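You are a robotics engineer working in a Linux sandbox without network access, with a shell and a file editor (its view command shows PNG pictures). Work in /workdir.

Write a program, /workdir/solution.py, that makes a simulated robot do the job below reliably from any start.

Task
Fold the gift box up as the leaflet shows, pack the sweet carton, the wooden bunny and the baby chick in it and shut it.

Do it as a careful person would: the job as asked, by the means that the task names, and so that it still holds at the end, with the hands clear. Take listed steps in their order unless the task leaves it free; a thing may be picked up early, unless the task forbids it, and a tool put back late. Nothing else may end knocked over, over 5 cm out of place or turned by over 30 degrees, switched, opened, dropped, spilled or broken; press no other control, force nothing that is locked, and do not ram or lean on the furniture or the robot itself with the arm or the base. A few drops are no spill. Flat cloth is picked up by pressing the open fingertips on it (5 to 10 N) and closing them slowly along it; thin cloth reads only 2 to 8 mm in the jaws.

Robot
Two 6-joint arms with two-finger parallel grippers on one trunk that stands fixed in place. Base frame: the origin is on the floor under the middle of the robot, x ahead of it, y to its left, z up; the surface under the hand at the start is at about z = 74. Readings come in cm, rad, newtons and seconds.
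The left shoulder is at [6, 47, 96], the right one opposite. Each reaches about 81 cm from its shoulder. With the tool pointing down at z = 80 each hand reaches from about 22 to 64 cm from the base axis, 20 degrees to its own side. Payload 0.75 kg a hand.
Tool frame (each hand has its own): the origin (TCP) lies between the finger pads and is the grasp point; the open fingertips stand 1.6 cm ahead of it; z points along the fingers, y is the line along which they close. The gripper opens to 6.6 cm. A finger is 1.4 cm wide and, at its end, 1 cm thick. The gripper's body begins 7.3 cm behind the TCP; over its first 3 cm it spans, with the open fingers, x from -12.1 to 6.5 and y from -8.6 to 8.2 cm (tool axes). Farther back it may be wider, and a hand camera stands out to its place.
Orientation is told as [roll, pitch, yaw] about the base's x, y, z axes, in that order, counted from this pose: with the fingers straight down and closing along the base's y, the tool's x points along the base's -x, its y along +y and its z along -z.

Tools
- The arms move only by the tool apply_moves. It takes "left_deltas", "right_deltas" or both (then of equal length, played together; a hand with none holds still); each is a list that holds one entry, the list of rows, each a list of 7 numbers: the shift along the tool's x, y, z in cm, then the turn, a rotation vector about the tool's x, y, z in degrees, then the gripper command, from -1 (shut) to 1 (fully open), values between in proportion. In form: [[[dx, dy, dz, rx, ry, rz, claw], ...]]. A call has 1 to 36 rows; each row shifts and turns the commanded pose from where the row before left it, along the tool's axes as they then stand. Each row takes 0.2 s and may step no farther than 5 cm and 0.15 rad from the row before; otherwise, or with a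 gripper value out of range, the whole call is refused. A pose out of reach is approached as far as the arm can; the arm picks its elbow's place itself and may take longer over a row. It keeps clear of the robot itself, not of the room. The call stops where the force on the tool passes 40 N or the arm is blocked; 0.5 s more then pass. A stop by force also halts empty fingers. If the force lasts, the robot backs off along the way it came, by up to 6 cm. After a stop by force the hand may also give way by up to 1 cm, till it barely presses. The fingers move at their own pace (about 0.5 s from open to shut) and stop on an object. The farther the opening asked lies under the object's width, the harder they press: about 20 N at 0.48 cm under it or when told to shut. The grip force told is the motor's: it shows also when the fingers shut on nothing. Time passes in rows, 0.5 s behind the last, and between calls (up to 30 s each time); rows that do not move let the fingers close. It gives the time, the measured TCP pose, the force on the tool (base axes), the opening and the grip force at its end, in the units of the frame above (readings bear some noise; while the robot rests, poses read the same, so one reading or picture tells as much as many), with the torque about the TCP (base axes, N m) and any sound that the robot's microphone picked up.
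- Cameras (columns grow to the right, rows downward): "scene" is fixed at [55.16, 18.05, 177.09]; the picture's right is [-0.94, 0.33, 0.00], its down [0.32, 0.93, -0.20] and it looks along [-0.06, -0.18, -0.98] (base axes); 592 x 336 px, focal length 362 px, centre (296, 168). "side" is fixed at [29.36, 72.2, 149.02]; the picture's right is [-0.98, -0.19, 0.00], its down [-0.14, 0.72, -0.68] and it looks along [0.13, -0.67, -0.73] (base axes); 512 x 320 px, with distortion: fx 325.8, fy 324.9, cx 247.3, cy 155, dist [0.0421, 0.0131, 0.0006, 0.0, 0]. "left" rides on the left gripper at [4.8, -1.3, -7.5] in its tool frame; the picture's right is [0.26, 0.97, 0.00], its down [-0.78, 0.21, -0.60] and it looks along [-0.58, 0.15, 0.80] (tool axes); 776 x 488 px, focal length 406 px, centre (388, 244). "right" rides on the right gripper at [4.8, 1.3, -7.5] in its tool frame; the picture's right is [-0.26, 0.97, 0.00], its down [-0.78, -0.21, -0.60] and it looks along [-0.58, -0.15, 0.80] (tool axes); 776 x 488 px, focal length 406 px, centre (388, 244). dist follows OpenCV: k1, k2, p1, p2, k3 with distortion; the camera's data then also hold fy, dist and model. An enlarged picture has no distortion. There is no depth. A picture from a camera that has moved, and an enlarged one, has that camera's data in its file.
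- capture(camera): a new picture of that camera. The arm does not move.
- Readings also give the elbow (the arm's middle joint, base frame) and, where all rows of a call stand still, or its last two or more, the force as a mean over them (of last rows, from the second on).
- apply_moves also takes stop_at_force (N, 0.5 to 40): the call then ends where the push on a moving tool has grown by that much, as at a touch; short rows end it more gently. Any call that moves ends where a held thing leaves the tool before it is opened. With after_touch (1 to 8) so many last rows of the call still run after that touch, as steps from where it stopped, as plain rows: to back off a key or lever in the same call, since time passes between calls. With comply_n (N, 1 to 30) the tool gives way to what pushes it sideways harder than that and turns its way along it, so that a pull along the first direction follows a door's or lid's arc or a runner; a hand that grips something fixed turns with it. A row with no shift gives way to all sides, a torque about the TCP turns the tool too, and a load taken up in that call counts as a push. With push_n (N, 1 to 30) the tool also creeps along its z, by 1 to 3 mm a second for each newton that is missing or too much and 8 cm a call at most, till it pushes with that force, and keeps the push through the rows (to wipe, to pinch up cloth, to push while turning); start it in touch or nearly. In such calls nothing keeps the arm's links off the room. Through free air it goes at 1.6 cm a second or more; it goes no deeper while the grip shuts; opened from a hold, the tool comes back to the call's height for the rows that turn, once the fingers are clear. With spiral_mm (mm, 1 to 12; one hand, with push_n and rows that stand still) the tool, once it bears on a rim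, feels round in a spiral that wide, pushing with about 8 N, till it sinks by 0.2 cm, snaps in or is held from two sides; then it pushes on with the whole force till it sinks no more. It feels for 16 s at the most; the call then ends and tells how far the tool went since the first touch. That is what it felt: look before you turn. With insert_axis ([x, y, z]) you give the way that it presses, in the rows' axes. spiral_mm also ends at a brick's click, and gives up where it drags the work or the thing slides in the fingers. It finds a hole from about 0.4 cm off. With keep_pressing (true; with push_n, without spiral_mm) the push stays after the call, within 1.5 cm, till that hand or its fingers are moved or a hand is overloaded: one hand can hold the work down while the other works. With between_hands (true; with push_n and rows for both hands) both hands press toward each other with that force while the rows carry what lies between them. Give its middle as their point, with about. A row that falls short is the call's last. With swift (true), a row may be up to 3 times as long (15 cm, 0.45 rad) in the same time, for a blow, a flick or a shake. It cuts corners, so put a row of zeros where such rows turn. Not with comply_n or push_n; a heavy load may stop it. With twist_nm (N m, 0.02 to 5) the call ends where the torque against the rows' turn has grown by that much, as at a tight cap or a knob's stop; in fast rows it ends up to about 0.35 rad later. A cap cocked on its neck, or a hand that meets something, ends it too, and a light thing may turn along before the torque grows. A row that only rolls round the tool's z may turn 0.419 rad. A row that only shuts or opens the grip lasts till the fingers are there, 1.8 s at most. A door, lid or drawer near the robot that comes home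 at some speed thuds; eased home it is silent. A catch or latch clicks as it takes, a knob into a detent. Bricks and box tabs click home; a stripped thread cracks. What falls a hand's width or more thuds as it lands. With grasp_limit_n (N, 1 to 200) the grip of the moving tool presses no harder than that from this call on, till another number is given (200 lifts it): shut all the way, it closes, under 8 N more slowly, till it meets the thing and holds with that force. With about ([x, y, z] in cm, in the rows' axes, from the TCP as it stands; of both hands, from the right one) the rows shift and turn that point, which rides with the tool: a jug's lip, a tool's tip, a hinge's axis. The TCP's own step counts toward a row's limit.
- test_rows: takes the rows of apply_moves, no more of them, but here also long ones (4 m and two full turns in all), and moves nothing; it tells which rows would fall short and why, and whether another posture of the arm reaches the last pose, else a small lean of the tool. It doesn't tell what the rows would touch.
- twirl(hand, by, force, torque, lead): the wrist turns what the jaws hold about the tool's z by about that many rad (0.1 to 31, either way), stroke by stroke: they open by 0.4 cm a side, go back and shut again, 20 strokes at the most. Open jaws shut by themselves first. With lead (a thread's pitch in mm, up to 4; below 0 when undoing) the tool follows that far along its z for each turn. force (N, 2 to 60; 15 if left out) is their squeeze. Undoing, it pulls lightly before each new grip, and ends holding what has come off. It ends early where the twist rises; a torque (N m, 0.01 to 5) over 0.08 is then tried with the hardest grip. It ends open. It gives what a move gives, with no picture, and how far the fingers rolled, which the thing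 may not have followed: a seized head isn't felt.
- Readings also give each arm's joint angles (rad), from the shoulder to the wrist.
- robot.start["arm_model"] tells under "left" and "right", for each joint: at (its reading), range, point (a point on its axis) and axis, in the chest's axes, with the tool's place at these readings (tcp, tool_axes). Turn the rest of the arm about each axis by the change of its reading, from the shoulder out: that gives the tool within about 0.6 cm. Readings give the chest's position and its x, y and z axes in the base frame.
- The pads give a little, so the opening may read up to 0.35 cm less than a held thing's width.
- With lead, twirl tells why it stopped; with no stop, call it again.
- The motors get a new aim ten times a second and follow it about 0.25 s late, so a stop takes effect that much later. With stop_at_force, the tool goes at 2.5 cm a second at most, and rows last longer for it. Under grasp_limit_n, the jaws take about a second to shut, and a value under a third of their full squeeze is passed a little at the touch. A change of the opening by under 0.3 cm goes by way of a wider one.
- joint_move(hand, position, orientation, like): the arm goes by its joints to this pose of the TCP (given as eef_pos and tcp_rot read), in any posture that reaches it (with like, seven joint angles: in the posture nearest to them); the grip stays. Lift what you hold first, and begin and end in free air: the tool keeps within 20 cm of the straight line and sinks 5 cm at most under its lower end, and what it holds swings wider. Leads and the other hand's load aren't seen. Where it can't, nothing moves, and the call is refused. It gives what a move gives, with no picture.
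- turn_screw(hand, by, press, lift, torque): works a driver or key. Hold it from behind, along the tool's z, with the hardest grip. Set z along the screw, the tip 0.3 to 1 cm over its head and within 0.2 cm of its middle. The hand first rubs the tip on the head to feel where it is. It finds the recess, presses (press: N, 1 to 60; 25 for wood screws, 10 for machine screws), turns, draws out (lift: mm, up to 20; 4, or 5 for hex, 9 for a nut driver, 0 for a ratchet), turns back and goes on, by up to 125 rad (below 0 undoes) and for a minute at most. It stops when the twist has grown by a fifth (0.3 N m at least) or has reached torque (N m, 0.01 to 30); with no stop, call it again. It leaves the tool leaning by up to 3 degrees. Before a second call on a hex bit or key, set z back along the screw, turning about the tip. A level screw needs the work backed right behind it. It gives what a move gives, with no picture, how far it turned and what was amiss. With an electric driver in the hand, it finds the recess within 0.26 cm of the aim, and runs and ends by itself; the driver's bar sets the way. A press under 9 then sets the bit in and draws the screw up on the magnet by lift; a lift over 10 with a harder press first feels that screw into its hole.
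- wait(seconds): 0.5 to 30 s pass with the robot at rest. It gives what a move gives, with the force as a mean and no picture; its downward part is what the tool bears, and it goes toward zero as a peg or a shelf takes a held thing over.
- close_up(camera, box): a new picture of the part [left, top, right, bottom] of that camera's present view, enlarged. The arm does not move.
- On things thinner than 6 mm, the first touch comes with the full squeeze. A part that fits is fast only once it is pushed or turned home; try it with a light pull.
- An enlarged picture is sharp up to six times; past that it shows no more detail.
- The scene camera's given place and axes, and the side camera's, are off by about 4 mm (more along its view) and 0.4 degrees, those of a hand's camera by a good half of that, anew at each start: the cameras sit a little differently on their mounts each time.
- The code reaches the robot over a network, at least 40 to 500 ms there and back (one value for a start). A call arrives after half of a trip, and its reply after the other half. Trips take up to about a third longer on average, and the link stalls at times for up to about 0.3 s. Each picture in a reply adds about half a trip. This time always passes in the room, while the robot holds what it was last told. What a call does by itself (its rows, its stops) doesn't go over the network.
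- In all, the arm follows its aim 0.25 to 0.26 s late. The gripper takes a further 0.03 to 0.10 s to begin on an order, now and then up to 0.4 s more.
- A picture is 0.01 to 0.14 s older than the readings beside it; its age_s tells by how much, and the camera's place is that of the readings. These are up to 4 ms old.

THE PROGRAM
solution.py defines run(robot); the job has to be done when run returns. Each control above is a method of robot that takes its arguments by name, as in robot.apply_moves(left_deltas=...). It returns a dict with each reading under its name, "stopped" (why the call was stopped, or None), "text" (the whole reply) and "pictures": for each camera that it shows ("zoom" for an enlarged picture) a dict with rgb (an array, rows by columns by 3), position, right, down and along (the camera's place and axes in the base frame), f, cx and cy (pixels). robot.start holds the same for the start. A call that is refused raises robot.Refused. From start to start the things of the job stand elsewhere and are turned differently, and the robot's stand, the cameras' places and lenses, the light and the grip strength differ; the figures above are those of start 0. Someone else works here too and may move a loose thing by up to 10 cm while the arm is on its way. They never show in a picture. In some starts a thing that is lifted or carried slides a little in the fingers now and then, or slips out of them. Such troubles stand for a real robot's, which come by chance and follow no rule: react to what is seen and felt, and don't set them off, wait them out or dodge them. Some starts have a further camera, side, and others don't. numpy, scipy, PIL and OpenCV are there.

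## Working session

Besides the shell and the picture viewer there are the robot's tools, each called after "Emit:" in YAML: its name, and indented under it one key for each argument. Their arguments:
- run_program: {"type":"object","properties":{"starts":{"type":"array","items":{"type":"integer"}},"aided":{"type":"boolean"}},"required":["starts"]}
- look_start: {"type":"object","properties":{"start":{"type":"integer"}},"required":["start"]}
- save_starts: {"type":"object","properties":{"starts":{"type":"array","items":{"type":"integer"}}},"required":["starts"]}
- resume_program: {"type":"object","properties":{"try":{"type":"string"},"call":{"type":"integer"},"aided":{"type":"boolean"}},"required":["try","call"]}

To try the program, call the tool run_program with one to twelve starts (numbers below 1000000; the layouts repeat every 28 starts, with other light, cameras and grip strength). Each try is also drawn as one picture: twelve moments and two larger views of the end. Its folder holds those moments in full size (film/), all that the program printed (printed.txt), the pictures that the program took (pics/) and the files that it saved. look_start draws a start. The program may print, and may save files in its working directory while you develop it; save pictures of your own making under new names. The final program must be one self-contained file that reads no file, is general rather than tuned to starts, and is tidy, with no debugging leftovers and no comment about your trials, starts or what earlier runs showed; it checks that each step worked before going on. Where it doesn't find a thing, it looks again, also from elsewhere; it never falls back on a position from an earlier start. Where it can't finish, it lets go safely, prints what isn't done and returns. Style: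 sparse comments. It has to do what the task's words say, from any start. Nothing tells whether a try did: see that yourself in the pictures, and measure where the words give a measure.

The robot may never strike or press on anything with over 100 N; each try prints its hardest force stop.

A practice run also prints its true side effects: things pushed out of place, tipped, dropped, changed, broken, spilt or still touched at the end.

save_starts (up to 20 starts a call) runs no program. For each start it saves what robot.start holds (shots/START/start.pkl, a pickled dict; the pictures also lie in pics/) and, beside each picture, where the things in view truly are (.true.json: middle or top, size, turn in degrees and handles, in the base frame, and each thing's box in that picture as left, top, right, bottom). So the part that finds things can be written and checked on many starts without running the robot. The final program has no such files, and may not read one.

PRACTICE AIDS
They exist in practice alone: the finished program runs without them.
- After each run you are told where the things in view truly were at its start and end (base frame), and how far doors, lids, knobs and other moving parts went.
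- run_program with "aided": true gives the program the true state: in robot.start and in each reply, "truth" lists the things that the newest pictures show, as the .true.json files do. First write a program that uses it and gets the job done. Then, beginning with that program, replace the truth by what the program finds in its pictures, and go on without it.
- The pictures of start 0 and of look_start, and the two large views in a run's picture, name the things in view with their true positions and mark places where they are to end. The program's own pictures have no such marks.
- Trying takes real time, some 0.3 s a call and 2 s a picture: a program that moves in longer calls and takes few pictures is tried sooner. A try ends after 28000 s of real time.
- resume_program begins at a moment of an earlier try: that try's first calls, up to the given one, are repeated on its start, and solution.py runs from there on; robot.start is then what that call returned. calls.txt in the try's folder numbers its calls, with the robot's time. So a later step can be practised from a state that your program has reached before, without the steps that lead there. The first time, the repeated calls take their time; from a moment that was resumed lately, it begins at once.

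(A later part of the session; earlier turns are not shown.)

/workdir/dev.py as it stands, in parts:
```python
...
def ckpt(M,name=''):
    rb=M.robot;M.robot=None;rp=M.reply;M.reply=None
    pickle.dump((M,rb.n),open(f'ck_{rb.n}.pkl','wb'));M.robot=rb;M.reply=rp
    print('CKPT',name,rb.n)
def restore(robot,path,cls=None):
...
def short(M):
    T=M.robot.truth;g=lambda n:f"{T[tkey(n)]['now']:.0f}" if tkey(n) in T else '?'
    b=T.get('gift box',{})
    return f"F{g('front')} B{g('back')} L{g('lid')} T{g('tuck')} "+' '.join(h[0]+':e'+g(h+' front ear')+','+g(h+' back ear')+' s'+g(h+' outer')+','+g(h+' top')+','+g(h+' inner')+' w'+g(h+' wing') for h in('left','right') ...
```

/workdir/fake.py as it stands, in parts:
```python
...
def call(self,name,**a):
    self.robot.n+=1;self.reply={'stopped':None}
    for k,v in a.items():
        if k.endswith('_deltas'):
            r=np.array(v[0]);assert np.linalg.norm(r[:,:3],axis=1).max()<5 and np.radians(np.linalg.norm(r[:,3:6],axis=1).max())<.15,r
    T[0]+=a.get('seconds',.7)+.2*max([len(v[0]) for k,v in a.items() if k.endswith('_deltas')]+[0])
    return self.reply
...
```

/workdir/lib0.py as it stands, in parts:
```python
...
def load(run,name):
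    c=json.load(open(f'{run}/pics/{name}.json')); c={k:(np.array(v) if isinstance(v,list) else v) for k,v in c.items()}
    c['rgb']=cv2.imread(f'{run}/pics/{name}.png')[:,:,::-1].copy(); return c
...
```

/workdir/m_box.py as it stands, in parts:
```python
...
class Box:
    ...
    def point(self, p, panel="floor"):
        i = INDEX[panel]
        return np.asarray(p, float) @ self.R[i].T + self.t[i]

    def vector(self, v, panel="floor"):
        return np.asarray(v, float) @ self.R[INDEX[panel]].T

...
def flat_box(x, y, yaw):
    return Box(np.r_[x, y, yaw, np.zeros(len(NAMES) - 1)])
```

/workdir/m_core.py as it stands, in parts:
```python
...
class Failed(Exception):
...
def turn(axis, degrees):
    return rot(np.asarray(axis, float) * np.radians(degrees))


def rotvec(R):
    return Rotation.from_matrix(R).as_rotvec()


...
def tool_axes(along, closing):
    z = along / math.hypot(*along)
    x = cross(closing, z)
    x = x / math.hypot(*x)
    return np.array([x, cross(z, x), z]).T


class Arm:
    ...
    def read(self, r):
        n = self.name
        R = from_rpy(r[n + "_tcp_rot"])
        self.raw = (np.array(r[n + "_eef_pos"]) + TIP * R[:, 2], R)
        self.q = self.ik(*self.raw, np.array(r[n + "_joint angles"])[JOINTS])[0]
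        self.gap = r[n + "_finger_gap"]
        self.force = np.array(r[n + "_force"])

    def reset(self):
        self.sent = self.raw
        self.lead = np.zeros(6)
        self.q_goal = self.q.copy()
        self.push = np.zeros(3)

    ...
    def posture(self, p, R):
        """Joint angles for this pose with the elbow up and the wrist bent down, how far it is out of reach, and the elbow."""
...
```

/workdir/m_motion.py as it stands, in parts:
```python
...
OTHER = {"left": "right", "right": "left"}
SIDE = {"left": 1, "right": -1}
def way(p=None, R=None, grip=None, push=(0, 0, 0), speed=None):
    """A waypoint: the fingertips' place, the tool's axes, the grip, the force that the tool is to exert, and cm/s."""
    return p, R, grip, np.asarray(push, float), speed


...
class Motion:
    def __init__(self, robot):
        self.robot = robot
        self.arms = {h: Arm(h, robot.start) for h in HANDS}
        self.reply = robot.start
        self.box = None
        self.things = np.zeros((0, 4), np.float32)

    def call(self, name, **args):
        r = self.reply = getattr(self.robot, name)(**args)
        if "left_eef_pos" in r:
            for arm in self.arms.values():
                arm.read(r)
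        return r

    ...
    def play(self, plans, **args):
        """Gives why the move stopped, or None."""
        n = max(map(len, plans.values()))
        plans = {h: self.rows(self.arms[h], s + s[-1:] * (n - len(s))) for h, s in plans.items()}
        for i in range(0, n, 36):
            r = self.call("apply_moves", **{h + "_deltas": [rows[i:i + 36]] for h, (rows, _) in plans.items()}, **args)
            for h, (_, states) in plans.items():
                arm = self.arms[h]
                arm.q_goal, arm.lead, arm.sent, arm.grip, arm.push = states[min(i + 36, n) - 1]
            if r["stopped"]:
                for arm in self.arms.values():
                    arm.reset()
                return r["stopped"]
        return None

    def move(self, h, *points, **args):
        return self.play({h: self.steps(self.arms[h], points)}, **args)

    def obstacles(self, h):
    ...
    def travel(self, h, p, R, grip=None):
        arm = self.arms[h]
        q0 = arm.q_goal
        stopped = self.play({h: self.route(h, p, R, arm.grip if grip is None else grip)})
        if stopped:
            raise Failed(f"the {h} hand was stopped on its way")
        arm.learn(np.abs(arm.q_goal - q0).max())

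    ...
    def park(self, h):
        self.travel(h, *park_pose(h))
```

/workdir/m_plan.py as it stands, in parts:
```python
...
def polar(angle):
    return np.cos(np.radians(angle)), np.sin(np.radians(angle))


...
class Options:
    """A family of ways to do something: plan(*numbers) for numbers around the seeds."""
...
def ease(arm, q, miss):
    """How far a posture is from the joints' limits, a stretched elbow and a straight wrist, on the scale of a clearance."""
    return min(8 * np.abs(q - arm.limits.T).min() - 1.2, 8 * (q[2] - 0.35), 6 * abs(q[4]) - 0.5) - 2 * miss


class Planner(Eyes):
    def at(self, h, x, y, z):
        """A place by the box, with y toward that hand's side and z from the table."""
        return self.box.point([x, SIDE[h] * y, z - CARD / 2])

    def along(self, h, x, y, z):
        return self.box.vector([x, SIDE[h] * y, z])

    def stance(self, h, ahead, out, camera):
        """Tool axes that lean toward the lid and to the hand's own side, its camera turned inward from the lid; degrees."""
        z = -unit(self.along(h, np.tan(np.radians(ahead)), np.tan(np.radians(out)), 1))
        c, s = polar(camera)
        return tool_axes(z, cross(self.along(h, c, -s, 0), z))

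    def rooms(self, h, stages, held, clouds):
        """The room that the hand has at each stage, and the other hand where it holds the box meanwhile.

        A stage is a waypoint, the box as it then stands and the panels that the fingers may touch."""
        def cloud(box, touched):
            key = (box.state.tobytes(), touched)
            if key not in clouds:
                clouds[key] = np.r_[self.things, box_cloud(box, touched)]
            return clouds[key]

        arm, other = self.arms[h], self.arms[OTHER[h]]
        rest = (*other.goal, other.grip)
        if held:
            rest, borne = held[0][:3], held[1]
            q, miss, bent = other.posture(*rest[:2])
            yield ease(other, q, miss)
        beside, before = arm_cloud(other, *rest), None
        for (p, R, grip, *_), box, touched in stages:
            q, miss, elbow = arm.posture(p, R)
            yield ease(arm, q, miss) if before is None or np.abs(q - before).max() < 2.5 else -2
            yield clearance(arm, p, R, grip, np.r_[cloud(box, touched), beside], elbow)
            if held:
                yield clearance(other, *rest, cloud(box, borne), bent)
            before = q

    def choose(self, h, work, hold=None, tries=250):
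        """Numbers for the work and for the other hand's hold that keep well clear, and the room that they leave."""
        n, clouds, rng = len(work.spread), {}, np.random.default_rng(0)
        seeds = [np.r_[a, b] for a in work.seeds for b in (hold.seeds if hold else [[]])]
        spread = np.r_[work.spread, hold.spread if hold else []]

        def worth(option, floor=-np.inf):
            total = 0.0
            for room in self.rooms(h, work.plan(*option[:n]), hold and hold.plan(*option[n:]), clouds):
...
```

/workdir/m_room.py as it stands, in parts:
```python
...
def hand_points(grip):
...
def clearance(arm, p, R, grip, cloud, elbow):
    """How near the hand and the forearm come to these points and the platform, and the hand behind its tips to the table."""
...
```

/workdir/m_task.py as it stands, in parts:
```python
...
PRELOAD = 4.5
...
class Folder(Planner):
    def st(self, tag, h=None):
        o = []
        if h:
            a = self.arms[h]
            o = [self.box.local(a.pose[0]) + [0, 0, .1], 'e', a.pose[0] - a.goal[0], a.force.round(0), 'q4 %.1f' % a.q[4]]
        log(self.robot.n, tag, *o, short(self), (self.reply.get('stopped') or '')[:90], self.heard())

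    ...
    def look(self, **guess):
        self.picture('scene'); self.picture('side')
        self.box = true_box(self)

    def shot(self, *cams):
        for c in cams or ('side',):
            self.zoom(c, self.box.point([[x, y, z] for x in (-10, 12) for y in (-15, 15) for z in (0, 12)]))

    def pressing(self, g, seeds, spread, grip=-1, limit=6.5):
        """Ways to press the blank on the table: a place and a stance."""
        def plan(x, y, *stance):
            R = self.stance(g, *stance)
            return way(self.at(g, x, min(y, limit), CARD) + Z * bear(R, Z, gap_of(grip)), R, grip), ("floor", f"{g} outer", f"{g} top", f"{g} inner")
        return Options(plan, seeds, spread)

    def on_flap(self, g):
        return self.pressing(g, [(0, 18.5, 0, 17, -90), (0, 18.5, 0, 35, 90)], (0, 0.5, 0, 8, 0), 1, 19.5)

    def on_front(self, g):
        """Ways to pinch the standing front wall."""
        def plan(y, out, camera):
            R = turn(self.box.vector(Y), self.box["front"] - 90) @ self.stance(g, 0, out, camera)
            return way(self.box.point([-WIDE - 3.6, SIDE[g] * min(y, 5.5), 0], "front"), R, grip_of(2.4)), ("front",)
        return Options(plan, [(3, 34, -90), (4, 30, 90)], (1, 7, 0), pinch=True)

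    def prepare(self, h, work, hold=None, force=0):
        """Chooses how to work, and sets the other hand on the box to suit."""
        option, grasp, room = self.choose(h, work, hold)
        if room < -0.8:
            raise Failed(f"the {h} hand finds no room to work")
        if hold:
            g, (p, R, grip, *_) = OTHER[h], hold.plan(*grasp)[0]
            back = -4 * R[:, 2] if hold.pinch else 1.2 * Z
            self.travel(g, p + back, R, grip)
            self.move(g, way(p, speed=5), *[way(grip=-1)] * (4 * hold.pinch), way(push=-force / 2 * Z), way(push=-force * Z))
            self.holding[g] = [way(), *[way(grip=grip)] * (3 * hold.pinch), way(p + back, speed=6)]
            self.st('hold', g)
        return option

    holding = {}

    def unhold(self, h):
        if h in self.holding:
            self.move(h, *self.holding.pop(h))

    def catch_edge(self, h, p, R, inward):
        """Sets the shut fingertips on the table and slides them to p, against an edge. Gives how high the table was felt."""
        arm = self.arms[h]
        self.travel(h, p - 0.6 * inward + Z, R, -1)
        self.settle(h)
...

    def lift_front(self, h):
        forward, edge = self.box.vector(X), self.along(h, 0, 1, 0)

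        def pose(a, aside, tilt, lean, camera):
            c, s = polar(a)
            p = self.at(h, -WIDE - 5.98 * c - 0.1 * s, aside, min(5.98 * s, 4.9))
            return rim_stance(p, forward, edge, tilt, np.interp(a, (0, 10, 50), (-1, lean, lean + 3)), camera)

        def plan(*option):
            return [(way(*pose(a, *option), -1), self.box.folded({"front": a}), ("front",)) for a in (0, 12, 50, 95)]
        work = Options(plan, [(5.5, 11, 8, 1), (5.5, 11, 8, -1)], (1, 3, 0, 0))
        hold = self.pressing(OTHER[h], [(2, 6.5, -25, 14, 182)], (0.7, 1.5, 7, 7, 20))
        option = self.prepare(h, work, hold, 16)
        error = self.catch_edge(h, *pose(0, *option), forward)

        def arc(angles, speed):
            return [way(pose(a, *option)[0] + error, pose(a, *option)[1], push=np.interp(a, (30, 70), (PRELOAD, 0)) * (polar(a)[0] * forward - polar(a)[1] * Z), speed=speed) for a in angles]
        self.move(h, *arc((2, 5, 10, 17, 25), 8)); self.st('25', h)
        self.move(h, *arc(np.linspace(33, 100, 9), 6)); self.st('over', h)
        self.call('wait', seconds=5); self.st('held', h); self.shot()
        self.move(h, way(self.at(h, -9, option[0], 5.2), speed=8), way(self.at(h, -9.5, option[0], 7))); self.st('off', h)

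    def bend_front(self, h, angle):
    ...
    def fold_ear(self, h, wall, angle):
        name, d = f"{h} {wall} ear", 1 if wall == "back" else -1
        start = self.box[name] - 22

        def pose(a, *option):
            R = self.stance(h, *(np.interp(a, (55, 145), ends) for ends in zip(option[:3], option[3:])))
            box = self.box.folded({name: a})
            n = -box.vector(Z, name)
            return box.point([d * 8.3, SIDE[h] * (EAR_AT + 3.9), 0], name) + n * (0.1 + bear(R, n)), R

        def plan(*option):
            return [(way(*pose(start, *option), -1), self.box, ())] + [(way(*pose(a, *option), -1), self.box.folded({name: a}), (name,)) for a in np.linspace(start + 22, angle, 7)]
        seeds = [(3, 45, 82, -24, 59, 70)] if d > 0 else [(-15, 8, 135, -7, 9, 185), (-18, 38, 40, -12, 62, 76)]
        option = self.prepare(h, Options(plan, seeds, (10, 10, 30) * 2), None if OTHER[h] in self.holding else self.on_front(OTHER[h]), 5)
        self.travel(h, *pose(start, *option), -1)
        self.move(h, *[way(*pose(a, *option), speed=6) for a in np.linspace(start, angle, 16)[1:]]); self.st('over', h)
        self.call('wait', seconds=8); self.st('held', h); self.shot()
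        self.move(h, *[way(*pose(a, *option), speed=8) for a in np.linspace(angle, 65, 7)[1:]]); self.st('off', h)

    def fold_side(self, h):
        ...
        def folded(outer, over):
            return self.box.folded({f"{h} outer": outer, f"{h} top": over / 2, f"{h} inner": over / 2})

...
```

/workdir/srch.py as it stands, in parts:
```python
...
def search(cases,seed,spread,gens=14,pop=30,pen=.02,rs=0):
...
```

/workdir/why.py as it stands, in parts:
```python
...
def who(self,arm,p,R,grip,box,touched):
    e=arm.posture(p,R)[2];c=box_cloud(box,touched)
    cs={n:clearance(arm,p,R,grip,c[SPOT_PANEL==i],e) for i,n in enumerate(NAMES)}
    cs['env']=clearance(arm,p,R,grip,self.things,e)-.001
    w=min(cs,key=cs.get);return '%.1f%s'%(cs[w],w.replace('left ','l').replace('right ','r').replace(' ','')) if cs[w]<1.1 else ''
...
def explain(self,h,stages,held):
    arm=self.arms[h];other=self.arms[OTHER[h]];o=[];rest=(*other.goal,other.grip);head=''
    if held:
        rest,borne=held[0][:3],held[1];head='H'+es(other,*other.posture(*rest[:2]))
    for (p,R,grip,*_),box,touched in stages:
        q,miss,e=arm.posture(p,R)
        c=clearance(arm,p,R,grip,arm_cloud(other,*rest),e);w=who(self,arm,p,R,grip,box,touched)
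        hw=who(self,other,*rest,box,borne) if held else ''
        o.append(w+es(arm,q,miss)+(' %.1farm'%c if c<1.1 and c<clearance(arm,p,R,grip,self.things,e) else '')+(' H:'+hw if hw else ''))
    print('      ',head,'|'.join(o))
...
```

Emit:
resume_program:
  try: "030_start5"
  call: 70
  aided: true

```text
start 5: the program ran to its end; ended at 198 s after 18 calls; force stops 0; side effects: none; picture: runs/031_start5/film.png
truly, at the start (base frame, cm): gift box middle [34.9, 8.1, 74.1], turned -87.0 degrees; sweet carton middle [54.2, -16.2, 75.5], turned -12.0 degrees; gift box inside top [35.3, 8.1, 74.2], turned -87.0 degrees; wooden bunny middle [52.9, -24.3, 75.3], turned -102.0 degrees; baby chick middle [50.8, -32.0, 76.1], turned -12.0 degrees; gift box right inner wall middle [35.8, -10.4, 74.1], turned to 0.0 degrees (shut 90.0, open 0.0); gift box right wall top middle [35.6, -7.2, 74.1], turned to 0.0 degrees (shut 90.0, open 0.0); gift box right outer wall middle [35.5, -4.0, 74.1], turned to -0.0 degrees (shut 90.0, open 0.0); gift tray middle [52.5, -24.0, 74.5], turned -12.0 degrees; gift box right back ear middle [43.6, -2.7, 74.1], turned to 0.0 degrees (shut 90.0, open 0.0); gift box right front ear middle [27.2, -3.5, 74.1], turned to -0.0 degrees (shut 90.0, open 0.0); gift box front wall middle [26.6, 7.7, 74.1], turned to 0.0 degrees (shut 90.0, open 0.0); gift box right lid wing middle [52.1, -1.6, 74.1], turned to 0.0 degrees (shut 90.0, open 0.0); gift box left front ear middle [26.2, 18.9, 74.1], turned to -0.0 degrees (shut 90.0, open 0.0); gift box left outer wall middle [34.3, 20.2, 74.1], turned to -0.0 degrees (shut 90.0, open 0.0); gift box back wall middle [43.2, 8.5, 74.1], turned to -0.0 degrees (shut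 90.0, open 0.0)
truly, at the end (base frame, cm): gift box middle [34.9, 7.9, 74.1], turned -89.0 degrees; sweet carton middle [54.2, -16.2, 75.5], turned -12.0 degrees; gift box inside top [35.3, 7.9, 74.2], turned -89.0 degrees; wooden bunny middle [52.9, -24.3, 75.3], turned -102.0 degrees; baby chick middle [50.8, -32.0, 76.1], turned -12.0 degrees; gift box right outer wall middle [35.1, -4.2, 74.1], turned to 0.1 degrees (shut 90.0, open 0.0); gift box right back ear middle [42.8, -3.2, 75.5], turned to -0.3 degrees (shut 90.0, open 0.0); gift box right wall top middle [35.1, -7.4, 74.1], turned to -0.4 degrees (shut 90.0, open 0.0); gift box back wall middle [42.8, 8.0, 75.6], turned to 30.4 degrees (shut 90.0, open 0.0); gift box right front ear middle [26.9, -3.4, 74.2], turned to 1.3 degrees (shut 90.0, open 0.0); gift box front wall middle [26.5, 7.7, 74.1], turned to 0.1 degrees (shut 90.0, open 0.0); gift box right inner wall middle [35.2, -10.6, 74.1], turned to 0.4 degrees (shut 90.0, open 0.0); gift box left front ear middle [26.5, 18.9, 74.1], turned to 0.1 degrees (shut 90.0, open 0.0); gift box right lid wing middle [50.2, -2.4, 79.8], turned to 0.0 degrees (shut 90.0, open 0.0); gift box lid middle [49.9, 8.1, 79.8], turned to -0.4 degrees (shut 90.0, open 0.0); gift box left outer wall middle [34.7, 20.0, 74.1], turned to 0.0 degrees (shut 90.0, open 0.0)
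truly, parts that move: gift box right inner wall turns from 90 (shut) to 0 (open) degrees: 0 at the start, -0.1 to 0.6 on the way, 0.4 at the end; gift box right wall top turns from 90 (shut) to 0 (open) degrees: 0 at the start, -0.5 to 0 on the way, -0.4 at the end; gift box right outer wall turns from 90 (shut) to 0 (open) degrees: -0 at the start, -0.2 to 0.4 on the way, 0.1 at the end; gift box right back ear turns from 90 (shut) to 0 (open) degrees: 0 at the start, -0.3 to 0 on the way, -0.3 at the end; gift box right front ear turns from 90 (shut) to 0 (open) degrees: -0 at the start, -0 to 1.3 on the way, 1.3 at the end; gift box front wall turns from 90 (shut) to 0 (open) degrees: 0 at the start, 0 to 0.1 on the way, 0.1 at the end; gift box right lid wing turns from 90 (shut) to 0 (open) degrees: 0 at the start, 0 to 0 on the way, 0 at the end; gift box left front ear turns from 90 (shut) to 0 (open) degrees: -0 at the start, -0 to 0.1 on the way, 0.1 at the end
CKPT  88
Traceback (most recent call last):
  File "/workdir/dev.py", line 43, in run
    try: f(robot,H)
         ~^^^^^^^^^
  File "solution.py", line 8, in run
    assert M.box['front']>30
           ^^^^^^^^^^^^^^^^^
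AssertionError

CKPT end 88
```

```bash
cd /workdir && ./lg 200
```

```text
/workdir/runs/031_start5
   chose left [  5.6   0.1   8.    1.    2.3   6.5 -24.9  13.8 183.5] room -0.4 score -4.3
74 hold [ 2.1  -6.25  0.71] e [-0.17  0.25  0.01] [-0. -1. 16.] q4 0.6 F0 B30 L-0 T-1 l:e0,0 s0,0,0 w1 r:e1,-0 s0,-0,0 w0 [34.9, 8.0, 74.1] 1 t0  
79 down [-13.7   11.35   4.76] e [-0.75  6.18  4.74] [0. 0. 1.] q4 0.6 F0 B30 L-0 T-1 l:e0,0 s0,0,0 w1 r:e1,-0 s0,-0,0 w0 [34.9, 8.0, 74.1] 1 t0  
80 caught [-11.81  11.48  10.31] e [0.54 6.33 5.56] [ 0.  1. -2.] q4 0.8 F0 B30 L-0 T-1 l:e0,0 s0,0,0 w1 r:e1,-0 s0,-0,0 w0 [34.9, 8.0, 74.1] 1 t0  
81 25 [-11.8   11.41  12.7 ] e [0.02 6.25 5.62] [ 0. -0. -1.] q4 0.8 F0 B30 L-0 T-1 l:e0,0 s0,0,0 w1 r:e1,-0 s0,-0,0 w0 [34.9, 8.0, 74.1] 1 t0  
82 over [-6.23 11.15 14.49] e [-0.82  5.98  5.06] [-2.  2. -2.] q4 0.9 F0 B30 L-0 T-1 l:e0,0 s0,0,0 w1 r:e1,-0 s0,-0,0 w0 [34.9, 8.0, 74.1] 1 t0  
83 held [-6.16 11.1  14.54] e [-0.75  5.93  5.12] [-2.  1. -0.] q4 0.9 F0 B30 L-0 T-1 l:e0,0 s0,0,0 w1 r:e1,-0 s0,-0,0 w0 [34.9, 8.0, 74.1] 1 t0  
85 off [-10.43  11.65  12.43] e [-1.04  6.    5.43] [ 0. -0. -2.] q4 0.8 F0 B30 L-0 T-1 l:e0,0 s0,0,0 w1 r:e1,-0 s0,-0,0 w0 [34.9, 8.0, 74.1] 1 t0  
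11:23:03
```

```bash
cd /workdir && cut -c1-110 runs/030_start5/calls.txt | sed -n '1,3p;26,90p'; head -3 runs/031_start5/calls.txt | cut -c1-150; wc -l runs/031_start5/calls.txt
```

```text
1 3.1 s apply_moves
2 3.2 s capture
3 3.5 s close_up
26 55.7 s apply_moves
27 55.7 s capture
28 61.6 s apply_moves
29 61.7 s capture
30 61.9 s capture
31 66.8 s apply_moves
32 68.2 s apply_moves
33 72.0 s apply_moves
34 72.9 s apply_moves
35 73.7 s apply_moves
36 74.7 s apply_moves
37 75.8 s apply_moves
38 77.9 s apply_moves
39 81.8 s apply_moves
40 88.3 s wait
41 90.3 s apply_moves
42 90.4 s capture
43 90.5 s capture
44 92.4 s apply_moves
45 93.2 s apply_moves
46 94.5 s apply_moves
47 96.4 s apply_moves
48 100.3 s apply_moves
49 106.8 s wait
50 108.8 s apply_moves
51 108.9 s capture
52 109.0 s capture
53 110.3 s apply_moves
54 116.2 s apply_moves
55 117.6 s apply_moves
56 120.8 s apply_moves
57 128.1 s apply_moves
58 136.7 s wait
59 136.8 s close_up
60 141.1 s apply_moves
61 141.1 s capture
62 141.2 s capture
63 142.5 s apply_moves
64 146.9 s apply_moves
65 151.7 s apply_moves
66 154.9 s apply_moves
67 157.7 s apply_moves
68 161.4 s apply_moves
69 161.5 s capture
70 161.6 s capture
71 166.2 s apply_moves
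72 167.6 s apply_moves
73 171.1 s apply_moves
74 171.9 s apply_moves
75 173.0 s apply_moves
76 175.1 s apply_moves
77 176.8 s apply_moves
78 180.8 s apply_moves
79 189.4 s wait
80 189.5 s close_up
81 191.9 s apply_moves
82 192.0 s capture
83 192.1 s capture
1 3.1 s apply_moves
2 3.2 s capture
3 3.5 s close_up
88 runs/031_start5/calls.txt
```

```bash
cd /workdir && paste <(cut -c1-30 runs/030_start5/calls.txt) <(cut -c1-60 runs/031_start5/calls.txt) | sed -n '27,72p' | awk '{print $1,$2,$6,$8,$9,$10}' | tr '\n' ';'; ls runs/031_start5; cat runs/031_start5/printed.txt | head
```

```text
27 55.7 55.7 capture  ;28 61.6 61.6 apply_moves  ;29 61.7 61.7 capture  ;30 61.9 61.8 capture  ;31 66.8 66.8 apply_moves  ;32 68.2 68.1 apply_moves  ;33 72.0 72.0 apply_moves  ;34 72.9 72.7 apply_moves  ;35 73.7 73.5 apply_moves  ;36 74.7 74.4 apply_moves  ;37 75.8 75.5 apply_moves  ;38 77.9 77.5 apply_moves  ;39 81.8 81.3 apply_moves  ;40 88.3 87.9 wait  ;41 90.3 89.9 apply_moves  ;42 90.4 90.0 capture  ;43 90.5 90.1 capture  ;44 92.4 92.1 apply_moves  ;45 93.2 92.9 apply_moves  ;46 94.5 94.1 apply_moves  ;47 96.4 96.1 apply_moves  ;48 100.3 99.9 apply_moves  ;49 106.8 106.5 wait  ;50 108.8 108.4 apply_moves  ;51 108.9 108.5 capture  ;52 109.0 108.6 capture  ;53 110.3 109.9 apply_moves  ;54 116.2 115.8 apply_moves  ;55 117.6 117.2 apply_moves  ;56 120.8 120.3 apply_moves  ;57 128.1 127.8 apply_moves  ;58 136.7 136.3 wait  ;59 136.8 136.4 close_up  ;60 141.1 140.7 apply_moves  ;61 141.1 140.7 capture  ;62 141.2 140.8 capture  ;63 142.5 142.1 apply_moves  ;64 146.9 146.5 apply_moves  ;65 151.7 151.3 apply_moves  ;66 154.9 154.4 apply_moves  ;67 157.7 157.2 apply_moves  ;68 161.4 160.9 apply_moves  ;69 161.5 160.9 capture  ;70 161.6 161.0 capture  ;71 166.2 161.2 capture  ;72 167.6 161.3 capture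  ;calls.pkl
calls.txt
ck_88.pkl
film
film.png
log.txt
pics
printed.txt
solution.py
CKPT  88
Traceback (most recent call last):
  File "/workdir/dev.py", line 43, in run
    try: f(robot,H)
         ~^^^^^^^^^
  File "solution.py", line 8, in run
    assert M.box['front']>30
           ^^^^^^^^^^^^^^^^^
AssertionError
```

View /workdir/runs/031_start5/film.png

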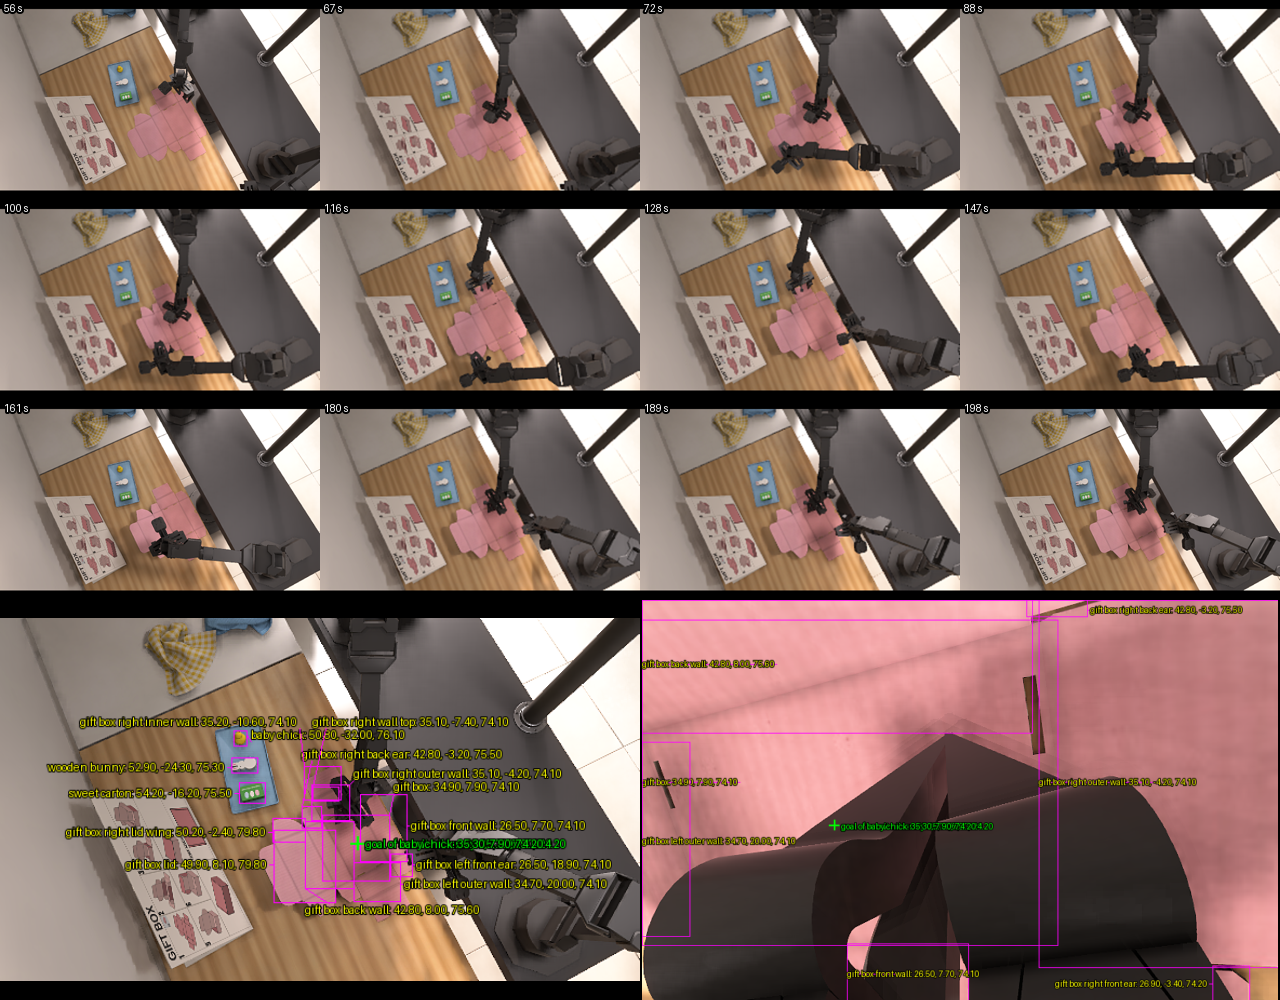

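```bash
cd /workdir && python - <<'E'
import pickle
L=pickle.load(open('runs/031_start5/calls.pkl','rb'))
for n,k,a,r in L:
    if 75<=n<=77: print(n,k,[len(v[0]) for v in a.values() if isinstance(v,list)],r['stopped'],'|',r['text'][:700].replace('\n',' / '),'\n')
E
```

```text
75 apply_moves [33] None | time_s: 177.2 / left_eef_pos: [22.35, 21.67, 82.13] / left_tcp_rot: [-0.031, -0.028, 1.329] / left_force: [-0.8, 2.3, 1.0] / left_moment: [0.0, 0.0, -0.02] / left_finger_gap: 0.0 / left_finger_force: 25.4 / left_joint angles: [1.026, 0.152, 0.0, 2.276, -0.063, 0.712, 2.402] / left_elbow: [11.3, 37.91, 124.76] / left hand out of reach, approached as far as the arm can: row 29 (row 29: the arm would meet the robot's body; short by 2.6 cm and 0.0 rad) / right_eef_pos: [36.78, 1.2, 76.08] / right_tcp_rot: [-0.269, 0.386, 3.032] / right_force: [-0.3, -0.7, 17.6] / right_moment: [-0.12, -0.04, 0.02] / right_finger_gap: 0.0 / right_finger_force: 22.6 / right_joint angles: [1.087, 0.808, 0.0, 1.428, -0.475, 0.555, -1.637] / right_el 

76 apply_moves [1] None | time_s: 178.0 / left_eef_pos: [21.97, 20.85, 81.93] / left_tcp_rot: [-0.04, -0.016, 1.339] / left_force: [-1.4, 1.3, 0.8] / left_moment: [0.05, -0.02, 0.0] / left_finger_gap: 0.0 / left_finger_force: 24.6 / left_joint angles: [1.047, 0.162, 0.0, 2.269, -0.061, 0.693, 2.431] / left_elbow: [11.38, 37.69, 125.05] / right_eef_pos: [36.78, 1.2, 76.08] / right_tcp_rot: [-0.269, 0.386, 3.032] / right_force: [0.0, 1.1, 16.7] / right_moment: [-0.11, -0.01, 0.03] / right_finger_gap: 0.0 / right_finger_force: 22.7 / right_joint angles: [1.087, 0.808, 0.0, 1.428, -0.475, 0.555, -1.637] / right_elbow: [17.92, -24.38, 112.41] / left joints allow a turn about the tool's z of: [5.411, -0.524] / chest position: [-0.01, 0.01, 95.97] / chest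 axes: 

77 apply_moves [1] None | time_s: 178.8 / left_eef_pos: [21.76, 20.28, 81.69] / left_tcp_rot: [-0.042, -0.007, 1.338] / left_force: [-1.5, 3.2, 1.2] / left_moment: [0.04, -0.04, -0.1] / left_finger_gap: 0.0 / left_finger_force: 24.6 / left_joint angles: [1.061, 0.175, 0.0, 2.262, -0.056, 0.682, 2.442] / left_elbow: [11.56, 37.3, 124.7] / right_eef_pos: [36.78, 1.2, 76.08] / right_tcp_rot: [-0.269, 0.386, 3.032] / right_force: [-0.1, 0.1, 16.9] / right_moment: [-0.09, -0.05, 0.02] / right_finger_gap: 0.0 / right_finger_force: 22.5 / right_joint angles: [1.087, 0.808, 0.0, 1.428, -0.475, 0.555, -1.637] / right_elbow: [17.92, -24.38, 112.41] / left joints allow a turn about the tool's z of: [5.411, -0.524] / chest position: [-0.01, 0.01, 95.97] / chest axes 
```

```bash
cd /workdir && cp solution.py sol_b.py && cat > solution.py <<'E'
import sys; sys.path.insert(0,'/workdir')
from m_task import *
import re
@wrap
def run(robot,H):
    M=H['M']=restore(robot,'007_start5/ck_28.pkl',Folder)
    M.box=flat_box(40,10,0);h='left';arm=M.arms[h];first=True
    for st in((0,0,90),(-10,0,90),(0,10,-90),(0,0,0),(0,0,150),(-25,0,0),(-25,10,90),(0,45,90)):
      o=[]
      for x in(16,19,22,24,26,27,28,30,32):
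        R=M.stance(h,*st);p=np.array([x,15,100.]);p0,R0=arm.sent
        rows=[[*(R0.T@(p-TIP*R[:,2]-p0)+TIP*Z),*np.degrees(rotvec(R0.T@R)),-1]]+[[*(R.T@(-Z)*(10 if i==0 else .5)),0,0,0,-1] for i in range(34)]
        t=M.call('test_rows',left_deltas=[[[float(v) for v in r] for r in rows]])['text']
        m=re.search(r'rows? (\d+)',t) if 'short' in t else None
        if m and first: log(t[:500]);first=False
        if m:
            n=int(m.group(1));z=100 if n==1 else 90-.5*(n-2);pz=np.array([x,15,z+.25])
            c=hand_points(-1)@R.T+pz;o.append('%d:%.1f(%.1f)%s'%(x,z,np.maximum(c[:,0]-17,c[:,2]-83).min(),'' if 'body' in t else '?'))
        else: o.append('%d:ok'%x)
      log(st,*o)
E
```

```text
(no output)
```

Emit:
resume_program:
  try: "007_start5"
  call: 28

```text
start 5: the program ran to its end; ended at 67 s after 72 calls; force stops 0; side effects: none; picture: runs/032_start5/film.png
truly, at the start (base frame, cm): gift box middle [34.9, 8.1, 74.1], turned -87.0 degrees; sweet carton middle [54.2, -16.2, 75.5], turned -12.0 degrees; gift box inside top [35.3, 8.1, 74.2], turned -87.0 degrees; wooden bunny middle [52.9, -24.3, 75.3], turned -102.0 degrees; baby chick middle [50.8, -32.0, 76.1], turned -12.0 degrees; gift box right inner wall middle [35.8, -10.4, 74.1], turned to 0.0 degrees (shut 90.0, open 0.0); gift box right wall top middle [35.6, -7.2, 74.1], turned to 0.0 degrees (shut 90.0, open 0.0); gift box right outer wall middle [35.5, -4.0, 74.1], turned to -0.0 degrees (shut 90.0, open 0.0); gift tray middle [52.5, -24.0, 74.5], turned -12.0 degrees; gift box right back ear middle [43.6, -2.7, 74.1], turned to 0.0 degrees (shut 90.0, open 0.0); gift box right front ear middle [27.2, -3.5, 74.1], turned to -0.0 degrees (shut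 90.0, open 0.0); gift box front wall middle [26.6, 7.7, 74.1], turned to 0.0 degrees (shut 90.0, open 0.0); gift box right lid wing middle [52.1, -1.6, 74.1], turned to 0.0 degrees (shut 90.0, open 0.0); gift box left front ear middle [26.2, 18.9, 74.1], turned to -0.0 degrees (shut 90.0, open 0.0); gift box left outer wall middle [34.3, 20.2, 74.1], turned to -0.0 degrees (shut 90.0, open 0.0); gift box back wall middle [43.2, 8.5, 74.1], turned to -0.0 degrees (shut 90.0, open 0.0)
truly, at the end (base frame, cm): gift box middle [34.9, 8.1, 74.1], turned -87.0 degrees; sweet carton middle [54.2, -16.2, 75.5], turned -12.0 degrees; gift box inside top [35.3, 8.1, 74.2], turned -87.0 degrees; wooden bunny middle [52.9, -24.3, 75.3], turned -102.0 degrees; baby chick middle [50.8, -32.0, 76.1], turned -12.0 degrees; blue t-shirt middle [36.0, -68.8, 76.3]; gift box left inner wall middle [34.0, 26.6, 74.1], turned to 0.0 degrees (shut 90.0, open 0.0); gift box left wall top middle [34.2, 23.4, 74.1], turned to 0.0 degrees (shut 90.0, open 0.0); gift box left outer wall middle [34.3, 20.2, 74.1], turned to -0.0 degrees (shut 90.0, open 0.0); checked napkin middle [56.5, -65.1, 75.5]; gift box left front ear middle [26.2, 18.9, 74.1], turned to -0.0 degrees (shut 90.0, open 0.0); gift box left back ear middle [42.5, 19.7, 74.1], turned to 0.0 degrees (shut 90.0, open 0.0); gift tray middle [52.5, -24.0, 74.5], turned -12.0 degrees
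truly, parts that move: gift box right inner wall turns from 90 (shut) to 0 (open) degrees: 0 at the start, 0 to 0 on the way, 0 at the end; gift box right wall top turns from 90 (shut) to 0 (open) degrees: 0 at the start, 0 to 0 on the way, 0 at the end; gift box right outer wall turns from 90 (shut) to 0 (open) degrees: -0 at the start, -0 to -0 on the way, -0 at the end; gift box right back ear turns from 90 (shut) to 0 (open) degrees: 0 at the start, 0 to 0 on the way, 0 at the end; gift box right front ear turns from 90 (shut) to 0 (open) degrees: -0 at the start, -0 to -0 on the way, -0 at the end; gift box front wall turns from 90 (shut) to 0 (open) degrees: 0 at the start, 0 to 0 on the way, 0 at the end; gift box right lid wing turns from 90 (shut) to 0 (open) degrees: 0 at the start, 0 to 0 on the way, 0 at the end; gift box left front ear turns from 90 (shut) to 0 (open) degrees: -0 at the start, -0 to -0 on the way, -0 at the end
CKPT end 100
```

```bash
cd /workdir && ./lg 500
```

```text
/workdir/runs/032_start5
left hand would fall short: row 17, 18, 19, 20, 21, 22, 23, 24, 25, 26, 27, 28, 29, 30, 31, 32, 33, 34, 35 (row 17: the arm would meet the robot's body; short by 0.6 cm and 0.0 rad; no clear posture reaches the last pose from here)
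(0, 0, 90) 16:82.5(-0.2) 19:82.5(1.0) 22:79.5(2.5) 24:74.0(0.1) 26:ok 27:ok 28:ok 30:ok 32:ok
(-10, 0, 90) 16:83.5(0.6) 19:83.5(1.0) 22:82.0(2.8) 24:79.0(3.3) 26:75.0(-0.5) 27:74.5(-0.0) 28:ok 30:ok 32:ok
(0, 10, -90) 16:82.5(-0.4) 19:82.5(1.0) 22:79.5(2.5) 24:74.5(-0.0) 26:ok 27:ok 28:ok 30:ok 32:ok
(0, 0, 0) 16:82.5(-0.2) 19:76.5(-0.3) 22:74.0(-0.2) 24:ok 26:ok 27:ok 28:ok 30:ok 32:ok
(0, 0, 150) 16:82.5(-0.2) 19:82.5(0.9) 22:76.5(1.2) 24:ok 26:ok 27:ok 28:ok 30:ok 32:ok
(-25, 0, 0) 16:83.0(-0.0) 19:81.0(-0.1) 22:78.0(0.2) 24:77.0(-0.8) 26:77.0(-0.5) 27:76.5(0.1) 28:ok 30:ok 32:ok
(-25, 10, 90) 16:84.5(1.2) 19:84.5(1.2) 22:83.0(2.4) 24:82.0(2.7) 26:78.0(-0.8) 27:78.0(-0.8) 28:77.5(-0.6) 30:ok 32:ok
(0, 45, 90) 16:83.0(-0.2) 19:83.0(1.0) 22:81.0(2.0) 24:78.0(-0.6) 26:ok 27:ok 28:ok 30:ok 32:ok
11:26:48
```

```bash
cd /workdir && python - <<'E'
s=open('m_plan.py').read()
a=s.index("        for (p, R, grip, *_), box, touched in stages:");b=s.index("    def choose")
s=s[:a]+'''        for point, box, touched in stages:
            if point:
                q, miss, elbow = arm.posture(*point[:2])
                yield ease(arm, q, miss) if before is None or np.abs(q - before).max() < 2.5 else -2
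                yield clearance(arm, *point[:3], np.r_[cloud(box, touched), beside], elbow)
                before = q
            if held:
                yield clearance(other, *rest, cloud(box, borne), bent)

'''+s[b:]
open('m_plan.py','w').write(s)
s=open('why.py').read()
s=s.replace("    for (p,R,grip,*_),box,touched in stages:\n","    for pt,box,touched in stages:\n        if not pt: o.append('h:'+(who(self,other,*rest,box,borne) if held else ''));continue\n        p,R,grip=pt[:3]\n")
open('why.py','w').write(s)
s=open('m_motion.py').read()
s=s.replace('''                return r["stopped"]
''','''                return r["stopped"]
            if short := [h for h in plans if f"{h} hand out of reach" in r["text"]]:
                for h in short:
                    self.arms[h].reset()
                raise Failed(f"the {short[0]} hand fell short")
''')
s=s.replace('''        q0 = arm.q_goal
        stopped''','''        if grip is not None and grip < arm.grip:
            self.play({h: [(arm.q_goal + arm.offset, grip, np.zeros(3))]})
        q0 = arm.q_goal
        stopped''')
s=s.replace("        self.box = None\n","        self.box = None\n        self.holding = {}\n")
open('m_motion.py','w').write(s)
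s=open('dev.py').read()
s=s.replace("    if cls:","    if not hasattr(M,'holding'): M.holding={}\n    if cls:");open('dev.py','w').write(s)
s=open('fake.py').read().replace("{'stopped':None}","{'stopped':None,'text':''}");open('fake.py','w').write(s)
s=open('m_task.py').read()
s=s.replace("    holding = {}\n\n","")
s=s.replace('''        option, grasp, room = self.choose(h, work, hold)
''','''        hold = None if OTHER[h] in self.holding else hold
        option, grasp, room = self.choose(h, work, hold)
''').replace("None if OTHER[h] in self.holding else self.on_front(OTHER[h])","self.on_front(OTHER[h])")
a=s.index("    def lift_front")
s=s[:a]+'''    def on_floor(self, g):
        return self.pressing(g, [(0, 1, -25, 25, 30), (0, 4, -25, 45, 80)], (1.5, 2, 8, 8, 20))

    def lift_back(self, h):
        """Raises back wall, lid and tuck flap as one, by the flap's side edge."""
        inward, ahead = self.along(h, 0, -1, 0), self.box.vector(X)

        def pose(a, tilt):
            c, s = polar(a)
            ce, se = polar(a + min(a / 4, 3))
            R = turn(self.box.vector([ce, 0, se]), -SIDE[h] * np.interp(a, (0, 3, 20, 36), (-1, 12, 15, 35))) @ self.stance(h, -tilt, 0, -12)
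            return self.at(h, WIDE + 17.7 * c, 7.84, 17.7 * s) - R[:, 1] * np.sign(R[:, 1] @ inward) + 0.7 * R[:, 0] * np.sign(R[:, 0] @ ahead), R

        def plan(tilt):
            raised = [self.box.folded({"back": a, "lid": 9 * (a > 0)}) for a in (0, 18, 38, 85)]
            return [(way(*pose(a, tilt), -1), box, ("tuck", "lid")) for a, box in zip((0, 20, 44), raised)] + [(None, raised[3], ())]
        option = self.prepare(h, Options(plan, [(14,)], (4,)), self.on_floor(OTHER[h]), 20)
        error = self.catch_edge(h, *pose(0, *option), inward)

        def arc(angles):
            return [way(pose(a, *option)[0] + error, pose(a, *option)[1], push=PRELOAD * inward, speed=12) for a in angles]
        self.move(h, *arc((0.6, 1.6, 3, 6, 10, 15, 20, 25, 30, 35, 40, 44))); self.st('44', h)
        self.call('wait', seconds=6); self.st('held', h)
        self.move(h, *arc((36, 28)), way(), way(pose(28, *option)[0] - 3 * inward)); self.st('off', h)

    def bend_back(self, h, angle):
        """Hooks the shut fingers behind the tuck flap and bends the back wall over."""
        now = self.box["back"]
        start = max(now - 14, 5)

        def pose(a, y, *option):
            c, s = polar(a)
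            stance = (np.interp(a, (start, angle), ends) for ends in zip(option[:3], option[3:]))
            return self.at(h, WIDE + 17.8 * c + 0.9 * s, y, 17.8 * s - 0.9 * c), self.stance(h, *stance)

        def plan(*option):
            return [(way(*pose(start, 10.5, *option), -1), self.box, ())] + \\
                   [(way(*pose(a + 6, 5, *option), -1), self.box.folded({"back": a, "lid": 9}), ("tuck", "lid")) for a in np.linspace(now + 10, angle, 5)]
        if now < 40:
            option = self.prepare(h, Options(plan, [(0, 48, 90, 0, 48, 90)], (8, 2, 15, 8, 6, 20)), self.on_floor(OTHER[h]), 20)
        else:
            option = self.prepare(h, Options(plan, [(0, 40, 60, 0, 20, 30), (0, 40, 0, 0, 25, 0)], (8, 4, 25, 8, 8, 25)), self.on_flap(OTHER[h]), 14)
        self.travel(h, *pose(start, 10.5, *option), -1)
        deep = 7.84 - min(2.84, 17.8 * np.radians(now - start) * 0.8)
        self.move(h, way(*pose(start, deep, *option), speed=8), *[way(*pose(a, 5, *option), speed=12) for a in np.linspace(start, angle + 6, 14)[1:]]); self.st('over', h)
        self.call('wait', seconds=8 if angle > 100 else 5); self.st('held', h); self.shot()
        rest = 0.6 * angle - 14
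        self.move(h, *[way(*pose(a, 5, *option), speed=12) for a in np.linspace(angle, rest, 8)], way(*pose(rest, 11, *option))); self.st('off', h)

    def carry(self, h, x, y, yaw):
        """Moves the box by its standing tuck flap."""
        start, end = self.box.state[:3], np.array([x, y, yaw])
        boxes = [Box(np.r_[start + (end - start) * t, self.box.state[3:]]) for t in np.linspace(0, 1, 7)]

        def pose(box, out, aside, back=0.0):
            c, s = polar(out)
            R = tool_axes(box.vector([-c, -SIDE[h] * s, 0], "tuck"), box.vector([0, 0, -SIDE[h]], "tuck"))
            return box.point([TUCK_AT + 1.0, SIDE[h] * aside, 0], "tuck") - back * R[:, 2], R
        option = self.prepare(h, Options(lambda *o: [(way(*pose(box, *o), 0), box, ("tuck", "lid")) for box in boxes[::3]], [(15, 3), (40, 4.5)], (12, 1)))
        self.travel(h, *pose(self.box, *option, 7), 1)
        self.move(h, way(*pose(self.box, *option), speed=8), way(grip=-1), way(), way(), way()); self.st('pinched', h)
        path = [pose(box, *option) for box in boxes]
        self.move(h, *[way(p + 3 * Z, R, speed=6) for p, R in path], way(), way()); self.st('carried', h)
        self.move(h, way(*path[-1], speed=4), way(), way(grip=1), way(), way(), way(*pose(boxes[-1], *option, 7), speed=8)); self.st('off', h)
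        self.box = boxes[-1]

'''+s[a:]
open('m_task.py','w').write(s)
E
cat > solution.py <<'E'
import sys; sys.path.insert(0,'/workdir')
from m_task import *
@wrap
def run(robot,H):
    M=H['M']=restore(robot,'007_start5/ck_28.pkl',Folder)
    M.look()
    for _ in range(3):
        M.box=flat_box(*M.box.state[:3])
        M.lift_back('left');M.look(back=15)
        if M.box['back']>11: break
    M.bend_back('left',88);M.look(back=50);M.unhold('right');ckpt(M)
    assert M.box['back']>40
    M.bend_back('left',146);M.look(back=86)
    assert M.box['back']>70
    M.unhold('right');M.park('right');M.carry('left',40,10,0);M.look();ckpt(M)
    M.lift_front('left');M.look(front=50);M.unhold('right');ckpt(M)
    assert M.box['front']>30
    M.bend_front('left',147);M.look(front=88);M.unhold('right');ckpt(M)
    assert M.box['front']>70
    M.fold_ear('left','back',148);M.look(left_back_ear=88)
    M.fold_ear('left','front',152);M.look(left_front_ear=90);M.unhold('right');M.park('right');ckpt(M)
    M.fold_ear('right','back',148);M.look(right_back_ear=88)
    M.fold_ear('right','front',152);M.look(right_front_ear=90)
    M.unhold('left');M.park('left');M.park('right');M.look();ckpt(M);M.shot('side','scene')
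    M.fold_side('right');M.look();M.unhold('left');M.park('left');M.park('right');M.look();M.shot('side','scene')
E
time python fake.py | grep -v "^[0-9]" | cut -c1-220|head -20
```

```text
   chose left [ 17.5   0.9   0.6 -33.   19.2  48.6] room 1.0 score -0.1
   chose left [-4.7 47.9 85.3 -1.5 48.  90. ] room 0.9 score -0.1
         L1|||||
CKPT  43
   chose left [ 0.  40.   0.   0.  25.   0.   0.  18.5  0.  35.  90. ] room 1.8 score 0.0
   chose left [40.   4.5] room 3.1 score 0.0
CKPT  55
   chose left [  5.5  11.2   8.   -1.    2.    6.8 -23.5  14.3 183.3] room 0.4 score -0.6
       H |0.4env||
CKPT  67
   chose left [  2.2 -22.5  12.6  90.    0.   18.4   0.   35.   90. ] room 0.4 score -0.6
       H 0.4front||||
CKPT  74
   chose left [  3.  45.  82. -24.  59.  70.   4.  30.  90.] room 0.9 score -0.1
       H 1.0lbackear|||||||0.9lwing
   chose left [-15.   8. 135.  -7.   9. 185.] room 1.0 score -0.0
CKPT  87
   chose right [  3.  45.  82. -24.  59.  70.   3.  34. -90.] room 1.0 score -0.1
       H 1.1rbackear|||||||1.0rwing
   chose right [-15.   8. 135.  -7.   9. 185.] room 1.0 score -0.1
real	0m7.450s
user	0m7.040s
sys	0m0.458s
```

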